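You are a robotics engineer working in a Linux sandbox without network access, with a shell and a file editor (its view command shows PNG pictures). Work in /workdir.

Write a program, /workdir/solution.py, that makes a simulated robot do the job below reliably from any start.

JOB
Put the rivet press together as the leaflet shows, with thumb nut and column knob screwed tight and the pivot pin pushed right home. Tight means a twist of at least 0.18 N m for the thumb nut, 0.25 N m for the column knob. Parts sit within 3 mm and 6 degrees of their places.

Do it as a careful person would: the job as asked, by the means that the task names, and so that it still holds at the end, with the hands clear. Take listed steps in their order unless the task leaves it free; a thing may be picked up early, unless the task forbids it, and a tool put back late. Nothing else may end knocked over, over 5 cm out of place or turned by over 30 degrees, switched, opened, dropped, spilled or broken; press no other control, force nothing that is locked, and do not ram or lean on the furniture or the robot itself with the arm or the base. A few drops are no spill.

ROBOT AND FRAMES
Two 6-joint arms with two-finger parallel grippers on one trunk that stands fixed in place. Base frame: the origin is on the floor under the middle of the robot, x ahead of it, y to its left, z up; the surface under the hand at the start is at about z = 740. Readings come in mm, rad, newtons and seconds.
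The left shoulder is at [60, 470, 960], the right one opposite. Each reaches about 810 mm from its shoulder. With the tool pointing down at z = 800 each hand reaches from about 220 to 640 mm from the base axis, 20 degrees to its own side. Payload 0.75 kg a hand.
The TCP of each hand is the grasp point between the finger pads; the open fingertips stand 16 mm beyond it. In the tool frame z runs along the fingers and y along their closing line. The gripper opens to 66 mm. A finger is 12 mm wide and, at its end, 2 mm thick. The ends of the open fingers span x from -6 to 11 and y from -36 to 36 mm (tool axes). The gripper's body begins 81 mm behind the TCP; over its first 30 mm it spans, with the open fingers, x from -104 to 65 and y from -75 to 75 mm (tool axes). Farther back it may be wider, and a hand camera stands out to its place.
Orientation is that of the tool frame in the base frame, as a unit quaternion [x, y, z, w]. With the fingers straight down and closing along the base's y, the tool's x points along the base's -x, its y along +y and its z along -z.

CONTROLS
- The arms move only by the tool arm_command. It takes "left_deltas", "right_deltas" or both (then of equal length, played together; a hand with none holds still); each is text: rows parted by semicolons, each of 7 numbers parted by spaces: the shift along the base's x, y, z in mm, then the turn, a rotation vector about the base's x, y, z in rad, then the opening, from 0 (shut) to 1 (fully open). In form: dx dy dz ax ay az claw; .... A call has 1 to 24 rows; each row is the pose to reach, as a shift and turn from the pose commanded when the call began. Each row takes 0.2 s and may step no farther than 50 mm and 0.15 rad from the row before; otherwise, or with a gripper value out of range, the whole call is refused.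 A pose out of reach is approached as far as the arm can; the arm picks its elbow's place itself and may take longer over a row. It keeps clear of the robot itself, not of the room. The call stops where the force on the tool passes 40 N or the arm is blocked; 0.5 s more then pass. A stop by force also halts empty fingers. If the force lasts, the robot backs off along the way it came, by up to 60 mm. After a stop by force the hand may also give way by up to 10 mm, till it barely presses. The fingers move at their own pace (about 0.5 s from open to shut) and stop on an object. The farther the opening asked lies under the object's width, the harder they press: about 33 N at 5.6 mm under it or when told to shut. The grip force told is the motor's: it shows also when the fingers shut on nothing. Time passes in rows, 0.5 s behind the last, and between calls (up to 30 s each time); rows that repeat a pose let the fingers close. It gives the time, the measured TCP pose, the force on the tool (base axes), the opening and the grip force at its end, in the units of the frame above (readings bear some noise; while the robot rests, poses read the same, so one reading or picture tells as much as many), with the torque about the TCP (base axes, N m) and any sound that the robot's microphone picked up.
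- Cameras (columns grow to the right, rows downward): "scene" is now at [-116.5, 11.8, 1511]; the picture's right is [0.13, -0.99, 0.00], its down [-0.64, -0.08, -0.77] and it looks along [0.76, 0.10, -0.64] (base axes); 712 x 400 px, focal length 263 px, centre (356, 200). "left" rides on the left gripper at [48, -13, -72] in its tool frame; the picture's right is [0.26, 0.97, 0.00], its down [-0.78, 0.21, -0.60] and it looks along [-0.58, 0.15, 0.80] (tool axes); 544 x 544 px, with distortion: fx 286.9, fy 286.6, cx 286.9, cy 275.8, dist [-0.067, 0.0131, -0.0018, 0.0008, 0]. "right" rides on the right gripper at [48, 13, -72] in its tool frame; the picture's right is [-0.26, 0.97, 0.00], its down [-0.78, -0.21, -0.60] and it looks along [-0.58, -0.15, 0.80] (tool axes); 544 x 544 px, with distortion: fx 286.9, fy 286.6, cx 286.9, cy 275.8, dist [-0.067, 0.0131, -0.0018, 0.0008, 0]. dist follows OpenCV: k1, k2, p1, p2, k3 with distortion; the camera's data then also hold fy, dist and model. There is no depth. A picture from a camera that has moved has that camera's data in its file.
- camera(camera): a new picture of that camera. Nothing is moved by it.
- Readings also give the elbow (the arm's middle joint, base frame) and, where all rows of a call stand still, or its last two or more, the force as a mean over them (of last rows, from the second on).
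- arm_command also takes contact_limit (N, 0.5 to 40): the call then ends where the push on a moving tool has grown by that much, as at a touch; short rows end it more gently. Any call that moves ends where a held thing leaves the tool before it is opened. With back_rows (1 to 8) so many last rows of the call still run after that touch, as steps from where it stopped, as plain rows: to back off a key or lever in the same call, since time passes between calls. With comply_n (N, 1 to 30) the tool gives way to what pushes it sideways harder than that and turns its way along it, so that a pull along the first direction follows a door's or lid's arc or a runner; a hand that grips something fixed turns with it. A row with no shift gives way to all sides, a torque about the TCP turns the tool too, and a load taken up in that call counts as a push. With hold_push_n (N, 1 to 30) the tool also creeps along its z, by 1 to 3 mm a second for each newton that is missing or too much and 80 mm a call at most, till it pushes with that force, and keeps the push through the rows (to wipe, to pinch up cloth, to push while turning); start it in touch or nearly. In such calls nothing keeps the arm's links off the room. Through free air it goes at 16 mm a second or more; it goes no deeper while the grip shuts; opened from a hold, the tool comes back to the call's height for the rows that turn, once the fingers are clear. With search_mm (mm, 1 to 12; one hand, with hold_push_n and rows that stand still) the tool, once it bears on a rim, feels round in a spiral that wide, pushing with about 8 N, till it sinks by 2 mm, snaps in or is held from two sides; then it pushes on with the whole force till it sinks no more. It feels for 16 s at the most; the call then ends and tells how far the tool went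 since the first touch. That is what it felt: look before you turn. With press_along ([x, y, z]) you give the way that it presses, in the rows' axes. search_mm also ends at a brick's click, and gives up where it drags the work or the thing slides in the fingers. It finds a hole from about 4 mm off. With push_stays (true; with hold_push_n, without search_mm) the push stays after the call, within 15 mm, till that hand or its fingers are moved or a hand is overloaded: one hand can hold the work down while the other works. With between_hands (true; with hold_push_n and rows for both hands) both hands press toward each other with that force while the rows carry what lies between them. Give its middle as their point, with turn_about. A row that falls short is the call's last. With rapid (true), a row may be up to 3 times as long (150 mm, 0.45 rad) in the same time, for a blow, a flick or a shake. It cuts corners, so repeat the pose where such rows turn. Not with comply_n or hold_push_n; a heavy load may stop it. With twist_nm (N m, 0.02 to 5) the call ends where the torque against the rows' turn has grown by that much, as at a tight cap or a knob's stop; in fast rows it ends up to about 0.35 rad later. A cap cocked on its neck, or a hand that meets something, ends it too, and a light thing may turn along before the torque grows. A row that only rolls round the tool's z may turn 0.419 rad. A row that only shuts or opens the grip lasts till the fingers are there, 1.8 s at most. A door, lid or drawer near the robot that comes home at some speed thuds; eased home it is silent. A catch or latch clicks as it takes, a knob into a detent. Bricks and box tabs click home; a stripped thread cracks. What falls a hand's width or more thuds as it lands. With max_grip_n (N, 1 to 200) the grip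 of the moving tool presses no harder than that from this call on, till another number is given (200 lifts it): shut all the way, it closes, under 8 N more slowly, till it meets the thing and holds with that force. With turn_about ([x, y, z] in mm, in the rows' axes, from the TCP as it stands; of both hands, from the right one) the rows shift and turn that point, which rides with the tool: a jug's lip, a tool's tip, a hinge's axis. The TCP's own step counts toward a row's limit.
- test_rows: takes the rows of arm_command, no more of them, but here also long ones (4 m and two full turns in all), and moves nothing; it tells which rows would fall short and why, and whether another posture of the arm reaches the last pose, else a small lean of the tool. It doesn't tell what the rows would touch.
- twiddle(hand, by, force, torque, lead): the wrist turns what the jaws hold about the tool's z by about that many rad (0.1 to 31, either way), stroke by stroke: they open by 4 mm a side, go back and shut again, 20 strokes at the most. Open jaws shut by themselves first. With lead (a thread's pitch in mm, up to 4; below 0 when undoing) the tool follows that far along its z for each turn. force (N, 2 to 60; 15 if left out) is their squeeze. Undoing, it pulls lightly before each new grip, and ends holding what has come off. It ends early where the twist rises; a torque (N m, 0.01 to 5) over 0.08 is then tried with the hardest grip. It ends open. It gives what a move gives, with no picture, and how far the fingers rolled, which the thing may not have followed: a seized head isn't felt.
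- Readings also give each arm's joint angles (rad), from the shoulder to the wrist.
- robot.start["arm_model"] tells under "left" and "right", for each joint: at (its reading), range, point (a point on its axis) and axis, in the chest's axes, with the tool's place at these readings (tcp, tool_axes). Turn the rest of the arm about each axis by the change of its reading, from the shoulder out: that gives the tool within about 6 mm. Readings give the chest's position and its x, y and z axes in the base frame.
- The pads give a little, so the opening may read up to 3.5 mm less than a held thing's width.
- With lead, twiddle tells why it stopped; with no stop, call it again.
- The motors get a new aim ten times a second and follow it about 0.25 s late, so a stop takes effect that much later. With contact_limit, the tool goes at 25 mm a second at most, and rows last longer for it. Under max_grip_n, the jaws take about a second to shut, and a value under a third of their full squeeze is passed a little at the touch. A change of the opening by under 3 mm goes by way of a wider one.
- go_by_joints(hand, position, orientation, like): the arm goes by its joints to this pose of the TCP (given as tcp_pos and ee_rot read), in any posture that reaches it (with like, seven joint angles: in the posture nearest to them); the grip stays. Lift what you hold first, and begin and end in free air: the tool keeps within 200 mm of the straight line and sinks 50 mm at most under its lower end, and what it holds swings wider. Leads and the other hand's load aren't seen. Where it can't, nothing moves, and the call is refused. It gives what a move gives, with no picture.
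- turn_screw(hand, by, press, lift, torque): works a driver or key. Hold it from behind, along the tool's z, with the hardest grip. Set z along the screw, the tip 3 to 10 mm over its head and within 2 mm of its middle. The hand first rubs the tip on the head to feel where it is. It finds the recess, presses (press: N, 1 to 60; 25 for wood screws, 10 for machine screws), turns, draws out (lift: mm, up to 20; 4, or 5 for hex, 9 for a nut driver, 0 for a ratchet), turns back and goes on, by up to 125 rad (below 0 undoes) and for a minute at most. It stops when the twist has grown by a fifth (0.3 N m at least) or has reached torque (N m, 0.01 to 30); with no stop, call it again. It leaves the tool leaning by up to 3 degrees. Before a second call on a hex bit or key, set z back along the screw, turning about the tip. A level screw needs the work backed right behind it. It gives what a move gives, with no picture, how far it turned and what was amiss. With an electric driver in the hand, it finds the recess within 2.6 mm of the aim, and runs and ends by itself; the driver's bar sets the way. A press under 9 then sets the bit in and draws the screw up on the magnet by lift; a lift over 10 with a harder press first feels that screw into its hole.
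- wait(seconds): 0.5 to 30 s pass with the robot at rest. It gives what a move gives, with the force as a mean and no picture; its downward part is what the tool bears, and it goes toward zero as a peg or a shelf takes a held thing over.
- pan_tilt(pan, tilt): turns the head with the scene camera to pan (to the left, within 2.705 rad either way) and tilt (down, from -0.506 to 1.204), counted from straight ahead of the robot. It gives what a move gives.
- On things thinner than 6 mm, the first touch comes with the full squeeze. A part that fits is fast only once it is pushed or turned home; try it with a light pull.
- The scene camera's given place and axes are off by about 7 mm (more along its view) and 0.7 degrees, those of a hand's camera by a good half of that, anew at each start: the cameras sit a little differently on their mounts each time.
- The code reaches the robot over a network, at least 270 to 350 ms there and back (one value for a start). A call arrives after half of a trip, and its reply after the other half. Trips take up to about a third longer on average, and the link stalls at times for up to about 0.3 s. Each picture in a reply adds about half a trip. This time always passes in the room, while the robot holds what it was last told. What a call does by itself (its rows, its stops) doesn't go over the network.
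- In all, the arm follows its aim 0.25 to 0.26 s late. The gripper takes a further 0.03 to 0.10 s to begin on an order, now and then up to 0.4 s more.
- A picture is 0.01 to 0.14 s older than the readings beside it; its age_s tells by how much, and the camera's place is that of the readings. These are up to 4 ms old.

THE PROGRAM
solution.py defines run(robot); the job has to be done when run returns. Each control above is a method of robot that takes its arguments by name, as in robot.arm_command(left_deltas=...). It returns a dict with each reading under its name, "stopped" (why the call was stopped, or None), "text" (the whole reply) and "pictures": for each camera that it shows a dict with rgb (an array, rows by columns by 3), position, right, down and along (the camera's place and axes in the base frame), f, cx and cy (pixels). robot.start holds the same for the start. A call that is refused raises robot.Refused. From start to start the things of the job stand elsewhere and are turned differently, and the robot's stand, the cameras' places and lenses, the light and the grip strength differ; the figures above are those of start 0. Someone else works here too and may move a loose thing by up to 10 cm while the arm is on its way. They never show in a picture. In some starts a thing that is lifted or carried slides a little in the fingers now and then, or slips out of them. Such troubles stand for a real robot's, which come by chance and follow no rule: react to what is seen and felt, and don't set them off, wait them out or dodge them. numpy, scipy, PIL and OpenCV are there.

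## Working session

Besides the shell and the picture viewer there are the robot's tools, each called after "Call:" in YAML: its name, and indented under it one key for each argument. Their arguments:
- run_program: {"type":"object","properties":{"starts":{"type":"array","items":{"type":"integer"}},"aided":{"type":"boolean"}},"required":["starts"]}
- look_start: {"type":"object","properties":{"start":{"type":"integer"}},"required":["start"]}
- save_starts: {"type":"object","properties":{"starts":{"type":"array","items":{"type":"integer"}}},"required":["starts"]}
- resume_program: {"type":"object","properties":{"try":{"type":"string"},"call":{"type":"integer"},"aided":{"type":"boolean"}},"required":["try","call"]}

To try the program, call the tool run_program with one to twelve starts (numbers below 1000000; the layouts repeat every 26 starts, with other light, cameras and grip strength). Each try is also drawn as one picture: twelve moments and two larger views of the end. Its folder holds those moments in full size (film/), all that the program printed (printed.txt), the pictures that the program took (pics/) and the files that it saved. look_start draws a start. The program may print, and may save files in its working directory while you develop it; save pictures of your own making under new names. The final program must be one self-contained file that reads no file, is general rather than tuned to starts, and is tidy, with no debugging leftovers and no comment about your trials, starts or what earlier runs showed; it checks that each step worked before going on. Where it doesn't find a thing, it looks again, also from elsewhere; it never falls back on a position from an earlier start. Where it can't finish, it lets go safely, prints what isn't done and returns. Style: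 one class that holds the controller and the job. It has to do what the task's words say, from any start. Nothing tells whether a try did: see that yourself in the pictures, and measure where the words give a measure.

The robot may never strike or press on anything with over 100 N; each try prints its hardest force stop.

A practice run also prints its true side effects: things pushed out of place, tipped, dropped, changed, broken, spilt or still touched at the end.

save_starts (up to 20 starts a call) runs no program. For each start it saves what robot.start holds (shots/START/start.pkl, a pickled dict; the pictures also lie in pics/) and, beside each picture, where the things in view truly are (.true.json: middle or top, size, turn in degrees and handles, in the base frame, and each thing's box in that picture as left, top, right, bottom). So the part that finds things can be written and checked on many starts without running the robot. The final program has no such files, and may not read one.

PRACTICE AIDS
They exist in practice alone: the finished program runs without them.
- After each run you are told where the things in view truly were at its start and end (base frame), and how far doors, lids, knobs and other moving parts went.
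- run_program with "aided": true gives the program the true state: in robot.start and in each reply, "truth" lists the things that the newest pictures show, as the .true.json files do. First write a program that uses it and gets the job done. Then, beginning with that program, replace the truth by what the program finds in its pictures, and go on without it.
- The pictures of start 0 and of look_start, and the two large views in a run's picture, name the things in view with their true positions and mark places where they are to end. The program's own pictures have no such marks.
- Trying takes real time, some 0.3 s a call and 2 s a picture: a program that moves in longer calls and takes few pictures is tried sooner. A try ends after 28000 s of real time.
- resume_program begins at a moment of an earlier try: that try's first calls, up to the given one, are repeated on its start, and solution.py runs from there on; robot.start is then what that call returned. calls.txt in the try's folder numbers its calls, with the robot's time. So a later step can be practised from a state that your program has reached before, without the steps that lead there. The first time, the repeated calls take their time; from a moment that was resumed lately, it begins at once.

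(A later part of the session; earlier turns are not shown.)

```bash
cd /workdir; cat src/h_view.py src/i_plan.py
```

```text
class RivetPressJob:
    # ------------------------------------------------------------ choosing where to look from

    def sighting(self, hand, target, heading, dip, distance, roll=0.0):
        """Tool poses from which the camera sees the target just clear of the fingertips."""
        heading, dip, distance, roll = np.broadcast_arrays(heading, dip, distance, roll)
        ray = spun(EZ, heading) @ spun(EY, dip)
        camera = ray @ spun(EX, roll) @ spun(EY, -0.12) @ pose(axes=np.array([EY, EZ, EX]).T)
        return shifted(camera, target - distance[..., None] * ray[..., :3, 0]) @ inverse(hand.mount)

    def viewpoints(self, hand, points, cost, obstacles, others, screens=()):
        """Tool poses that show most of the points, by rising cost(heading, dip, distance)."""
        grid = [a.ravel() for a in np.meshgrid(np.arange(-180, 180, 12) * DEG, np.array([8, 18, 30, 44, 60, 75]) * DEG,
                                               [115, 140, 170, 210, 260, 320], [-0.5, -0.25, 0, 0.25, 0.5])]
        poses = self.sighting(hand, points.mean(0), *grid)
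        costs = strain(self.posture(hand, poses)) + cost(*grid[:3]) + 0.5 * grid[3] ** 2
        queue = [(costs[i], i, False) for i in np.argsort(costs) if np.isfinite(costs[i])]
        shown = {}
        while queue:
            price, i, checked = heapq.heappop(queue)
            if not checked:
                if i // 5 not in shown:
                    shown[i // 5] = in_the_open((poses[i] @ hand.mount)[:3, 3], points, others, screens).mean()
                heapq.heappush(queue, (price + 4 * (1 - shown[i // 5]), i, True))
            elif self.room(hand, poses[i], FULL_GAP, obstacles) >= 16:
                yield poses[i]

    def go_to_first(self, hand, poses):
        """Travels to the first of a few poses to which there is a way."""
        for T in islice(poses, 6):
            if self.route(hand, self.posture(hand, T)):
                return self.travel(hand, T)
        raise Setback("there is no way to a place to look from")

    def nearer_hand(self, thing):
        return self.hands[int(self.seat(thing)[1, 3] < 0)]

    def seek_at_seat(self, thing):
        """Looks for a lost part on its way into its seat, where it may have slipped from the fingers."""
        hand, body, part = self.nearer_hand(thing), thing.body, PARTS[thing.name]
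        places = shifted(self.seat(thing), np.outer(np.arange(-part.drop, part.depth + 3, 5), self.way_out(thing)))
        points = apply(places[len(places) // 2], body.point[::len(body.point) // 40 + 1])
        self.go_to_first(hand, self.viewpoints(hand, points, lambda heading, dip, distance: dip + distance / 150,
                                               self.obstacles(hand), self.standing()))
        view, doubt = self.look(hand), np.diag((FOUND_DOUBT / 2) ** 2)
        fits = [fit_pose([view], body, T, doubt, self.standing()) for T in places]
        fits = [fit for fit in fits if fit and fit.share > 0.25 and fit.match > 0.5]
        if fits:
            self.believe(thing, max(fits, key=lambda fit: fit.match + fit.share).T, doubt)
        self.go_home(hand)

    # ------------------------------------------------------------ surveying the table

    def offers(self, views, volume, name, places, turns, tipped):
        """Fits of a thing to the pictures at the places where its paints show, each with its merit."""
        body, others, loose = BODIES[name], self.standing(), name in PARTS
        doubt, count = (FOUND_DOUBT, 4) if loose else (LANDMARK_DOUBT, 1) if name in LANDMARKS else (FLAT_DOUBT, 4)
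        probe = probes(body)
        for poses in likely_poses(volume, body, probe, rests_of(name, tipped), 7 if loose else 1, places, turns):
            T = max(poses, key=lambda T: paint_score(volume, probe, T) - 0.04 * air_under(body, T, others))
            spread = lever_arm(T[:3, 3] - apply(T, body.middle)) * doubt
            fit = fit_pose(telling_views(views, body, T, others, count), body, T, spread @ spread.T, others)
            if fit and apply(fit.T, body.point)[:, 2].min() > TABLE - (6 if loose else 60):
                paint = paint_score(volume, probe, fit.T if loose else T)
                fit.name, fit.merit = name, fit.match * min(fit.share / 0.6, 1) + paint / 4
                yield fit

    def identify(self, views, names, rounds):
        """Finds those of the named things whose place is not known, the surest first, in ever wider searches."""
        offers = []
        for least, *breadth in rounds:
            names = [name for name in names if self.things[name].T is None]
            volume = paint_volume(views, self.standing()) if names else None
            offers += [fit for name in names for fit in self.offers(views, volume, name, *breadth)]
            for fit in sorted(offers, key=lambda fit: -fit.merit):
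                thing = self.things[fit.name]
                if thing.T is None and fit.merit > least and all(
                        max(overlap(thing.body, fit.T, body, T), overlap(body, T, thing.body, fit.T)) < 0.15
                        for body, T in self.standing(self.things["die board"], self.things["ram board"])):
                    self.believe(thing, fit.T, 4 * fit.cov)
            self.debug = offers

    def calibrate(self, views):
        """Works out anew, from all pictures of a survey, what the hands' readings are off by.

        Loose things that the pictures do not bear out are forgotten.
        """
        readings = self.readings
        self.cov = np.diag(np.r_[HAND_DOUBT, HAND_DOUBT, np.ones(6 * len(BODIES))] ** 2)
        for thing in self.things.values():
            if thing.T is not None and thing.name in PARTS:
                self.believe(thing, thing.T, np.diag((FOUND_DOUBT / 2) ** 2))
            elif thing.T is not None:
                flat = pose((*thing.T[:2, 3], TABLE), aligning(thing.T[:3, 2], EZ) @ thing.T[:3, :3])
                self.believe(thing, flat, np.diag(FLAT_DOUBT ** 2))
        bias = np.zeros(len(self.cov))
        for hand in self.hands:
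            hand.error[STRAY] = 0
            bias[hand.slots] = hand.error / HAND_DOUBT ** 2
        for _ in range(2):
            for view in views:
                self.note(view.readings)
                self.study(view)
            self.note(readings)
            self.correct(-self.cov @ bias)
            bias[:] = 0
        self.cov *= 2
        for name in set(self.things) - {"leaflet", *self.mounted}:
            shown = [name in view.seen for view in views if view.fits.get(name) and view.fits[name].share > 0.5]
            if sum(shown) <= 0.4 * len(shown) and (shown or name in PARTS):
                self.forget(self.things[name])

    def sweep(self, shift):
        """Pictures of the whole table from both hands."""
        views = []
        for hand in self.hands:
            self.go_home(self.other(hand))
            for x, y, z, yaw, pitch in np.add(SURVEY, shift):
                with suppress(Setback):
                    axes = turn(EZ * hand.side * yaw * DEG) @ turn(EY * pitch * DEG) @ DOWN
                    self.travel(hand, pose((x, hand.side * y, z), axes))
                    views.append(self.snap(hand))
            self.go_home(hand)
            hand.table_tint = table_tint([view for view in views if view.hand is hand])
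        return views

    def survey(self):
        """Checks where all things are and finds those that are not there, looking again from elsewhere if need be."""
        for shift in islice(self.sweeps, 3):
            views = self.sweep(shift)
            for _ in range(2):
                lost = set(LANDMARKS) & set(self.missing())
                self.identify(views, LANDMARKS, [(0.6, 3, 2, False)])
                for thing in (self.things[name] for name in self.mounted):
                    if thing.T is None and self.things["foot"].T is not None:
                        self.believe(thing, self.seat(thing), np.eye(6))
                self.calibrate(views)
                if not lost and not set(LANDMARKS) & set(self.missing()):
                    break
            self.identify(views, ["leaflet"], [(0.4, 3, 2, False)])
            self.identify(views, PARTS, ROUNDS)
            for name in set(self.missing()[:1]) & set(self.begun):
                self.seek_at_seat(self.things[name])
            if not self.missing():
                return
        raise Setback("not to be found: " + ", ".join(self.missing()))

    def missing(self):
        return [name for name in (*LANDMARKS, *PARTS) if self.things[name].T is None]
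class RivetPressJob:
    # ------------------------------------------------------------ choosing grips

    def seat(self, thing):
        part = PARTS[thing.name]
        return self.things[part.on].T @ part.seat

    def way_out(self, thing):
        """The direction, in the base frame, from which a part goes onto its seat."""
        part = PARTS[thing.name]
        return self.things[part.on].T[:3, :3] @ part.way

    def standoff(self, thing, leeway):
        """How far out from its seat a part is, if it is within the leeway of its way in; else inf."""
        if self.things[PARTS[thing.name].on].T is None:
            return np.inf
        way, middle = self.way_out(thing), thing.body.middle
        off = apply(self.place(thing), middle) - apply(self.seat(thing), middle)
        return float(off @ way) if norm(cross(off, way)) < leeway else np.inf

    def engaged(self, thing):
        """Whether a part is on or in its rim."""
        part = PARTS[thing.name]
        return -30 < self.standoff(thing, 4 if part.twist else 12) < part.depth + 2

    def spots(self, thing, reserved):
        """Free places on the table, well apart, with what their closeness to other things costs."""
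        grid = np.array([(x, y, TABLE) for x in range(270, 521, 25) for y in range(-400, 401, 25)])
        free = np.min([body_distance(body, T, grid + 5 * EZ, 200) for body, T in self.standing(thing) + reserved], 0)
        free -= np.sort(thing.body.bounds.half)[1]
        chosen = []
        for i in np.argsort(-free.clip(max=80) + 0.02 * np.abs(grid[:, 1])):
            if free[i] > 20 and all(norm(grid[i] - grid[k]) > 70 for k in chosen):
                chosen.append(i)
        return [(grid[i], 1 - min(free[i], 80) / 80) for i in chosen]

    def stages(self, thing, rests, reserved=(), count=30):
        """Places where a part could be put down between two grips."""
        yaws = np.arange(12) * np.pi / 6
        stages = []
        for spot, cost in self.spots(thing, list(reserved))[:count]:
            for up in rests:
                alike = len(PARTS[thing.name].twins) > 20 and abs(up[2]) > 0.99
                stages += [Record(T=T, way=RUN_UP * EZ, cost=cost + angle_between(up, EZ), reserved=list(reserved))
                           for T in shifted(resting(thing.body, up, yaws[:1] if alike else yaws), spot)]
        return stages

    def awkwardness(self, thing, stop):
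        """What it costs each hand, with each grip and turn, to hold a part at a stop; crowding is not counted."""
        grips = self.grips[thing.name]
        poses = stop.T @ PARTS[thing.name].twins @ grips.T[:, None]
        corners = np.vstack([s.corners for s in PALM[:3]] + [FINGER[0].corners])
        able = (poses[..., 2, :3] @ corners.T).min(-1) + poses[..., 2, 3] > TABLE + 1
        able &= poses[..., 2, 2] < 0.2
        cost = np.full((2,) + able.shape, np.inf)
        poses = poses[able]
        poses = np.stack([poses, shifted(poses, stop.way), poses @ pose(-RUN_UP * EZ)])
        for k, hand in enumerate(self.hands if able.any() else ()):
            q = self.posture(hand, poses)
            lack = np.maximum(1.5 - shoulder_reserve(q[0], PARTS[thing.name].mass), 0)
            toil = 0.5 * lack if stop.T is thing.T else np.where(lack < 1, lack, np.inf)
            askew = 1 + poses[0, :, :3, 2] @ unit(stop.way)
            overhang = np.linalg.norm((apply(poses[0], PAD) - apply(stop.T, thing.body.middle))[:, :2], axis=1)
            toil += (overhang - 28).clip(0) / 3
            if stop.reserved is None and stop.T is not thing.T:
                toil += 3.5 * askew + 10 * np.maximum(STEADY_BEND - q[1, :, 2], 0)
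            cost[k, able] = strain(q).max(0) + 0.5 * askew + toil
        return cost

    def crowding(self, hand, thing, stop, grip, twin):
        """What the things around cost a hand that holds a part at a stop; inf if they are in the way."""
        grips = self.grips[thing.name]
        T = stop.T @ PARTS[thing.name].twins[twin] @ grips.T[grip]
        obstacles = Record(bodies=self.standing(thing) + [(PLATFORM, pose())], arms=[])
        least = 10.0
        for place in (T, T @ pose(-RUN_UP / 2 * EZ), T @ pose(-RUN_UP * EZ), shifted(T, stop.way)):
            least = self.room(hand, place, grips.width[grip] + SPARE, obstacles, enough=least)
            if least < 1.2:
                return np.inf
        if stop.T is thing.T and not self.hoist(hand, thing, T, grips.width[grip], obstacles)[1]:
            return np.inf
        if stop.reserved is not None:
            skin = apply(stop.T, thing.body.skin)
            if min(body_distance(body, T, skin, 12).min() for body, T in obstacles.bodies + stop.reserved) < 12:
                return np.inf
        return 2 * (1 - least / 10) ** 2

    def cheapest_legs(self, thing, stops, ends, axial=False):
        """The cheapest chain of carries from the first stop to one of the ends, as a list of legs, or None.

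        Only the grips on the chain that is best so far are tested against the things around.
        """
        grips, part = self.grips[thing.name], PARTS[thing.name]
        cost = np.array([self.awkwardness(thing, stop) for stop in stops])
        if axial:
            cost[np.ix_(ends, range(2), ~grips.axial)] = np.inf
        best, tested = cost.min(-1), set()
        finish = np.where(np.isin(np.arange(len(stops)), ends), 0, np.inf)
        toll = np.array([np.inf] + [stop.cost for stop in stops[1:]])
        for _ in range(4000):
            value, choices = finish, []
            for _ in range(4 if len(stops) > len(ends) + 1 else 1):
                onward = best + (toll + value)[:, None, None]
                total = (best + onward.min(0) + grips.cost + 2.5).reshape(len(stops), -1)
                choices.append((total.argmin(1), onward.argmin(0).ravel()))
                value = np.minimum(finish, total.min(1))
            if not np.isfinite(value[0]):
                return None
            legs, at, changed = [], 0, False
            while at not in ends:
                picks, targets = choices.pop()
                k, grip = divmod(picks[at], len(grips.T))
                pair = at, targets[picks[at]]
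                twins = [cost[i, k, grip].argmin() for i in pair]
                legs.append(Record(hand=self.hands[k], grip=grips.T[grip], width=grips.width[grip], cost=value[0],
                                   twin=part.twins[twins[0]], stop=stops[pair[1]], turn=part.twins[twins[1]]))
                for i, twin in zip(pair, twins):
                    if (i, k, grip, twin) not in tested:
                        tested.add((i, k, grip, twin))
                        cost[i, k, grip, twin] += self.crowding(self.hands[k], thing, stops[i], grip, twin)
                        best[i, k, grip], changed = cost[i, k, grip].min(), True
                at = pair[1]
            if not changed:
                return legs
        return None

    def plan(self, thing):
        """The carries that bring a part to its seat: one if that is good enough, else by way of the table."""
        part, way = PARTS[thing.name], self.way_out(thing)
        stops = [Record(T=thing.T, way=RUN_UP * EZ, reserved=None)]
        stops += [Record(T=shifted(self.seat(thing), drop * way), way=(part.depth + 25 - drop) * way, drop=drop,
                         cost=drop / 13, reserved=None) for drop in {0.0, part.drop}]
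        ends = list(range(1, len(stops)))
        legs = self.cheapest_legs(thing, stops, ends, part.twist)
        if not legs or legs[0].cost > 7.5:
            stops += self.stages(thing, part.rests[:1])
            legs = self.cheapest_legs(thing, stops, ends, part.twist)
        legs = legs or self.cheapest_legs(thing, stops + self.stages(thing, part.rests[1:], count=6), ends, part.twist)
        if not legs:
            raise Setback("no grip brings it to its place")
        return legs

    def plan_aside(self, thing, reserved):
        """The carry that brings a part to a place on the table which is clear of the reserved ones, or None."""
        ups = PARTS[thing.name].rests
        for rests in (ups[:1], ups[1:]):
            stops = [Record(T=thing.T, way=RUN_UP * EZ, reserved=None)] + self.stages(thing, rests, reserved, 14)
            legs = self.cheapest_legs(thing, stops, list(range(1, len(stops))))
            if legs:
                return legs[0]
        return None
```

```bash
cd /workdir; cat src/j_handle.py src/k_mount.py
```

```text
class RivetPressJob:
    # ------------------------------------------------------------ taking and putting down

    def hoist(self, hand, thing, T, gap, obstacles):
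        """Postures that raise a part held at T, and whether they are clear of the obstacles.

        Where the shoulder is too weak for that, the part is first slid nearer as far as there is room. Then the
        elbow raises it, and the wrist swings it in until the shoulder can take over.
        """
        def weak(there):
            return shoulder_reserve(self.posture(hand, there), PARTS[thing.name].mass) < 0.5

        cargo, poses = apply(inverse(T) @ self.place(thing), thing.body.skin), [T]
        step = 6 * unit((hand.shoulder - T[:3, 3]) * (1, 1, 0))
        while weak(poses[-1]) and self.room(hand, shifted(poses[-1], step + 6 * EZ), gap, obstacles, cargo) > 4.5:
            poses.append(shifted(poses[-1], step))
        T = poses[-1]
        if not weak(T):
            return self.posture(hand, np.vstack([poses, between(T, shifted(T, RUN_UP * EZ), 8)])), True
        arm = links(hand.shoulder, self.posture(hand, T))
        axis, (elbow, wrist) = arm.axes[1], arm.points[2:4]
        swings = apply(pose(elbow) @ spun(axis, np.linspace(0.1, -0.9, 201)) @ pose(-elbow), wrist) - wrist
        clear = True
        for k in range(1, 30):
            pitched = pose(wrist) @ spun(axis, max(k - 7, 0) * 2.5 * DEG) @ pose(-wrist) @ T
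            rise = min(k / 7, 1) * RUN_UP + apply(T, cargo)[:, 2].min() - apply(pitched, cargo)[:, 2].min()
            poses.append(shifted(pitched, swings[np.abs(swings[:, 2] - rise).argmin()]))
            if k >= 7:
                clear = clear and self.room(hand, poses[-1], gap, obstacles, cargo) > 6
                if not weak(poses[-1]):
                    break
        path = self.posture(hand, np.array(poses))
        return path, clear and not weak(poses[-1]) and np.isfinite(strain(path)).all()

    def take_hold(self, hand, thing, grip, width):
        """Comes up to a thing, looking at it on the way, and shuts the fingers on it."""
        hand.opening = min(width + SPARE, FULL_GAP)
        self.travel(hand, thing.T @ grip @ pose(-RUN_UP * EZ))
        for back, step in ((12, 6), (0, 3)):
            meant = thing.T @ grip
            self.sighted(hand, thing)
            off = difference(thing.T @ grip, meant)
            if norm(off[:3]) > 12 or norm(off[3:]) > 15 * DEG:
                raise Setback("the " + thing.name + " has moved")
            self.slide(hand, thing.T @ grip @ pose(-back * EZ), step)
        self.set_gap(hand, 0)
        if not width - 4 < hand.gap < width + 3:
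            self.unsettle(thing, 3)
            raise Setback("the fingers missed the " + thing.name)
        self.squeeze = self.readings[hand.name + "_grasp_force"]

    def pick(self, thing, leg):
        """Takes a part up with the planned grip and measures how it sits in the hand."""
        hand = leg.hand
        self.go_home(self.other(hand))
        self.believe(thing, thing.T @ leg.twin, self.cov[np.ix_(thing.slots, thing.slots)])
        self.take_hold(hand, thing, leg.grip, leg.width)
        meant, met = (pose(-PAD) @ inverse(T) for T in (leg.grip, inverse(thing.T) @ self.tool(hand)))
        off = difference(met @ inverse(meant), pose()) * (1, 0, 1, 0, 1, 0)
        self.believe(thing, self.tool(hand) @ pose(PAD) @ nudged(pose(), off) @ meant, np.zeros((6, 6)), hand)
        hand.load = thing
        if self.engaged(thing):
            self.back_out(hand)
        else:
            path, _ = self.hoist(hand, thing, self.tool(hand), hand.gap, self.obstacles(hand))
            self.expect_free(self.follow(hand, path, free=False))
        self.check_load(hand, 1.0)

    def check_load(self, hand, doubt=0.3):
        """Measures how the held part sits in the hand now."""
        if hand.gap < 2:
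            raise Setback("the " + hand.load.name + " has slipped out")
        self.unsettle(hand.load, doubt)
        return self.sighted(hand, hand.load)

    def carrying(self, hand, T):
        """The tool pose that brings the held part to T."""
        return T @ inverse(hand.load.T)

    def let_go(self, hand, T, spare=SPARE):
        """Opens the fingers around the held part, which is expected at T."""
        self.relax(hand)
        self.set_gap(hand, hand.gap + spare)
        self.believe(hand.load, T, np.diag(np.array([1, 1, 1.5, 0.02, 0.02, 0.02]) ** 2))
        hand.load = None

    def draw_back(self, hand):
        self.slide(hand, self.tool(hand) @ pose(-RUN_UP * EZ), 6)

    def put_down(self, hand, T):
        """Lowers the held part onto the table and lets it go."""
        thing = hand.load
        self.travel(hand, self.carrying(hand, shifted(T, RUN_UP * EZ)))
        for height, step in ((14, 8), (4, 4)):
            with suppress(Setback):
                self.check_load(hand)
            self.slide(hand, self.carrying(hand, shifted(T, height * EZ)), step)
        self.bear(hand, self.carrying(hand, shifted(T, -1.0 * EZ)))
        now = self.place(thing)
        self.let_go(hand, shifted(T, (now - T)[:3, 3] * (1, 1, 0)))
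        self.draw_back(hand)
        self.sighted(hand, thing)

    def set_aside(self, thing, reserved):
        """Moves a part clear of the reserved places; tells whether there was a grip for that."""
        leg = self.plan_aside(thing, reserved)
        if leg:
            self.pick(thing, leg)
            self.put_down(leg.hand, leg.stop.T @ leg.turn)
        return bool(leg)
class RivetPressJob:
    # ------------------------------------------------------------ mounting

    def station(self, hand, leg, height):
        """The tool pose that holds the part at a height over its seat."""
        thing = hand.load
        return self.carrying(hand, shifted(self.seat(thing) @ leg.turn, height * self.way_out(thing)))

    def misfit(self, thing, leg):
        """Height of a part's leading end over its seat, its sideways miss there and its turn from it."""
        seat, T, way = self.seat(thing) @ leg.turn, self.place(thing), self.way_out(thing)
        lead = apply(inverse(leg.turn), PARTS[thing.name].lead)
        off = apply(T, lead) - apply(seat, lead)
        return float(off @ way), off - (off @ way) * way, difference(T, seat)[3:]

    def watch(self, hand, points, poses):
        """Brings the other camera to where it sees the points from the side and leaves this hand its poses."""
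        mate, sight = self.other(hand), unit(points.mean(0) - self.camera(hand)[:3, 3])

        def cost(heading, dip, distance):
            ray = np.stack([np.cos(heading) * np.cos(dip), np.sin(heading) * np.cos(dip), -np.sin(dip)], -1)
            return 1.5 * (ray @ sight) ** 2 + 1.5 * (dip - 0.3) ** 2 + distance / 120

        obstacles = self.obstacles(mate)
        obstacles.arms += [self.arm_shape(hand, self.posture(hand, T), hand.gap + SPARE) for T in poses]
        self.go_to_first(mate, self.viewpoints(mate, points, cost, obstacles, self.standing(),
                                               hand_solids(self.tool(hand), hand.gap)))

    def hover(self, hand, leg):
        """Holds the part a little over where it goes in, with the other camera on it."""
        thing, part = hand.load, PARTS[hand.load.name]
        if part.twist:
            rolls = self.posture(hand, self.carrying(hand, self.seat(thing) @ part.twins))[:, 5]
            leg.turn = part.twins[np.abs(rolls + STROKE - 0.1).argmin()]
        self.travel(hand, self.station(hand, leg, part.depth + 25))
        self.slide(hand, self.station(hand, leg, part.depth + 11), 4)
        seated = self.station(hand, leg, leg.stop.drop)
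        poses = [seated, seated @ pose(-RUN_UP * EZ)] + list(seated @ ROUND[::3] if part.twist else ())
        near = thing.body.point[cdist(thing.body.point, [apply(inverse(leg.turn), part.lead)])[:, 0] < 32]
        self.watch(hand, apply(self.place(thing), near[::len(near) // 40 + 1]), poses)

    def unsettle_press(self, times):
        for name in ["foot"] + self.mounted:
            self.unsettle(self.things[name], times)

    def check_press(self, views):
        """Makes sure that no mounted part which the pictures should show plainly is gone from its seat."""
        for name in self.mounted:
            fits = [view.fits[name] for view in views if view.fits.get(name)]
            if any(fit.share > 0.5 for fit in fits) and all(fit.match < 0.3 for fit in fits) and not PARTS[name].slack:
                self.forget(self.things[name])
                raise Setback("the " + name + " has left its seat")
        if not any(view.seen & {"foot", *self.mounted} for view in views):
            self.sighted(views[-1].hand, self.things["foot"])

    def review(self, hand, leg, doubt=0.7):
        """Looks at the held part with both cameras; returns its height over its seat."""
        self.unsettle_press(0.25 * doubt)
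        self.check_press([self.check_load(hand, doubt), self.look(self.other(hand))])
        return self.misfit(hand.load, leg)[0]

    def centred(self, hand, leg, height):
        """A posture close by that has the held part's leading end on its line, at a height over its seat."""
        thing = hand.load
        now, miss, _ = self.misfit(thing, leg)
        lead = apply(self.place(thing) @ inverse(leg.turn), PARTS[thing.name].lead)
        return self.inching(hand, lead, (height - now) * self.way_out(thing) - miss)

    def line_up(self, hand, leg):
        """Brings the held part from where it hovers to just over its rim."""
        rim = PARTS[hand.load.name].depth
        self.review(hand, leg, 0.3)
        _, miss, askew = self.misfit(hand.load, leg)
        if norm(miss) > 2 or norm(askew) > 1.2 * DEG:
            self.slide(hand, self.station(hand, leg, rim + 11), 4)
        for above in (6.5, 3):
            self.expect_free(self.follow(hand, np.linspace(hand.q, self.centred(hand, leg, rim + above), 4)[1:]))
        self.review(hand, leg, 0.2)

    def push(self, thing):
        return -PARTS[thing.name].push * self.way_out(thing)

    def rub(self, hand, leg, reach):
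        """Presses the held part on and circles it inward, with the wrist alone."""
        q = self.centred(hand, leg, self.misfit(hand.load, leg)[0] - 1)
        radius = reach / TOOL_LENGTH * np.interp(SCAN, (0, 0.7, 2, 2 * np.pi), (0, 1, 1, 0))
        path = np.tile(q, (len(SCAN), 1))
        path[:, 3] += radius * np.cos(3 * SCAN) / np.sin(q[4])
        path[:, 4] += radius * np.sin(3 * SCAN)
        self.follow(hand, path, self.push(hand.load), free=False)

    def swing(self, hand, leg):
        """Presses the held part on and swings it a little about its leading end."""
        thing = hand.load
        pivot = pose(apply(self.seat(thing), PARTS[thing.name].lead))
        poses = (pivot @ spun(self.way_out(thing), 2.5 * DEG * np.sin(SCAN)) @ inverse(pivot)
                 @ self.station(hand, leg, self.misfit(thing, leg)[0] - 1))
        self.follow(hand, self.posture(hand, poses), self.push(thing), free=False)

    def enter(self, hand, leg):
        """Works the held part's leading end past its rim; tells whether it went."""
        thing, part = hand.load, PARTS[hand.load.name]
        now, under = self.misfit(thing, leg)[0], part.depth - (1.0 if part.twist else 1.5) + part.slack
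        first, last = (self.centred(hand, leg, height) for height in (now - 0.5, min(now, part.depth) - 1))
        self.follow(hand, [first, *np.linspace(first, last, 4)], self.push(thing) / 2, free=False)
        for reach in (1.3, 2.2):
            if self.misfit(thing, leg)[0] > under:
                self.rub(hand, leg, reach)
            if self.review(hand, leg) < under and norm(self.misfit(thing, leg)[1]) < 4 - part.slack / 2:
                return True
        now, miss, _ = self.misfit(thing, leg)
        return bool(part.twist) and now < part.depth + 1.5 and norm(miss) < 2.5

    def feed(self, hand, leg):
        """Moves the entered part on in short steps and works it past snags; tells whether it reached its seat."""
        thing, end, snags = hand.load, leg.stop.drop, 0
        while snags < 4:
            goal = max(self.misfit(thing, leg)[0] - 7, end)
            self.bear(hand, self.station(hand, leg, goal), self.push(thing) * (goal == 0), step=3)
            if self.misfit(thing, leg)[0] < goal + 4 and goal > end:
                continue
            if self.review(hand, leg) < (end + 5 if end else 1.6 + PARTS[thing.name].slack):
                return True
            snags += 1
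            if thing.name == "guide":
                self.swing(hand, leg)
            else:
                self.rub(hand, leg, 1.8)
        return False

    def back_out(self, hand):
        """Draws the held part off its rim, if it is on or in it."""
        rest = PARTS[hand.load.name].depth + 11 - self.standoff(hand.load, 20)
        if rest > 2:
            self.bear(hand, shifted(self.tool(hand), rest * self.way_out(hand.load)), step=4)

    def insert(self, hand, leg):
        """Works the held part onto its seat or its thread, backing off and lining up anew where it does not go."""
        part = PARTS[hand.load.name]
        for _ in range(7):
            self.line_up(hand, leg)
            if self.enter(hand, leg) and (self.catch_thread if part.twist else self.feed)(hand, leg):
                return
            self.back_out(hand)
            if part.twist:
                self.roll(hand, 0.1 - STROKE)
        raise Setback("it does not go in")

    def mount(self, hand, leg):
        """Sets the held part on its seat, screws it down if it has a thread, and lets it go."""
        thing = hand.load
        self.hover(hand, leg)
        self.insert(hand, leg)
        if PARTS[thing.name].twist:
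            self.let_go(hand, shifted(self.seat(thing), self.misfit(thing, leg)[0] * EZ), 10)
            self.screw_down(hand, thing)
        else:
            self.let_go(hand, self.seat(thing) @ leg.turn)

    # ------------------------------------------------------------ screwing

    def centre_on(self, hand, thing):
        """Sets the open hand's roll axis on that of a round part, with the pads at its pinch."""
        axis, grip = -thing.T[:3, 2], np.r_[-hand.error[6:8], PAD[2]]
        pinch = apply(thing.T, PARTS[thing.name].pinches[0][0])
        for _ in range(3):
            tool = self.tool(hand)
            off = pinch - apply(tool, grip)
            if norm(off[:2]) < 1.3 and abs(off[2]) < 2.2:
                return
            T = pose(pinch, aligning(tool[:3, 2], axis) @ tool[:3, :3]) @ pose(-grip)
            if norm(off) > 8:
                for place in (tool, T):
                    self.slide(hand, shifted(place, -25 * axis), 6)
            if norm(off) > 8 or angle_between(tool[:3, 2], axis) > 3 * DEG:
                self.slide(hand, T, 3)
            else:
                self.follow(hand, [self.inching(hand, pinch, off * (1, 1, abs(off[2]) > 1.5))] * 2)
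            self.relax(hand)

    def catch_thread(self, hand, leg):
        """Gives the held part its first turn; tells whether it then holds against a light pull."""
        thing, way = hand.load, self.way_out(hand.load)
        before = self.misfit(thing, leg)[0]
        self.relax(hand)
        self.roll(hand, STROKE)
        self.bear(hand, shifted(self.tool(hand), 2 * way), 4 * way)
        return self.review(hand, leg) < before + 1

    def stroke(self, hand, thing, start, end, step, twist):
        """Grips a part on its thread, rolls the wrist and lets go; tells whether the twist grew by that much."""
        width = PARTS[thing.name].pinches[0][2]
        self.expect_free(self.roll(hand, start))
        self.centre_on(hand, thing)
        self.set_gap(hand, 0)
        stopped = self.roll(hand, end, step, twist_nm=twist) if abs(hand.gap - width) < 3.5 else None
        held = abs(hand.gap - width) < 3.5
        self.set_gap(hand, width + 10)
        if held:
            thing.T = shifted(thing.T, -EZ * (hand.q[5] - start) / (2 * np.pi) * PARTS[thing.name].pitch)
        else:
            self.look(hand)
        return held and "torque" in (stopped or "")

    def screw_down(self, hand, thing):
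        """Runs a part down its thread, stroke by stroke, and then tightens it slowly, well over what is asked.

        Where the fingers slip before that, less of a margin has to do.
        """
        margins = [1.5, 1.5, 1.3, 1.15, 1.15]
        for _ in range(24):
            if self.stroke(hand, thing, -STROKE, STROKE, 0.4, 0.1) and self.standoff(thing, 20) < 3.5 and margins:
                if self.stroke(hand, thing, 0, 1.2, 0.06, margins.pop(0) * PARTS[thing.name].twist):
                    return
        raise Setback("the " + thing.name + " does not come tight")

    def screw_on(self, hand, thing):
        """Comes back to a part that is on its thread and screws it down."""
        width, grips = PARTS[thing.name].pinches[0][2], self.grips[thing.name]
        poses = thing.T @ ROUND @ grips.T[grips.axial][0]
        grip = inverse(thing.T) @ poses[np.abs(self.posture(hand, poses)[:, 5]).argmin()]
        self.go_home(self.other(hand))
        self.take_hold(hand, thing, grip, width)
        self.set_gap(hand, width + 10)
        self.screw_down(hand, thing)
```

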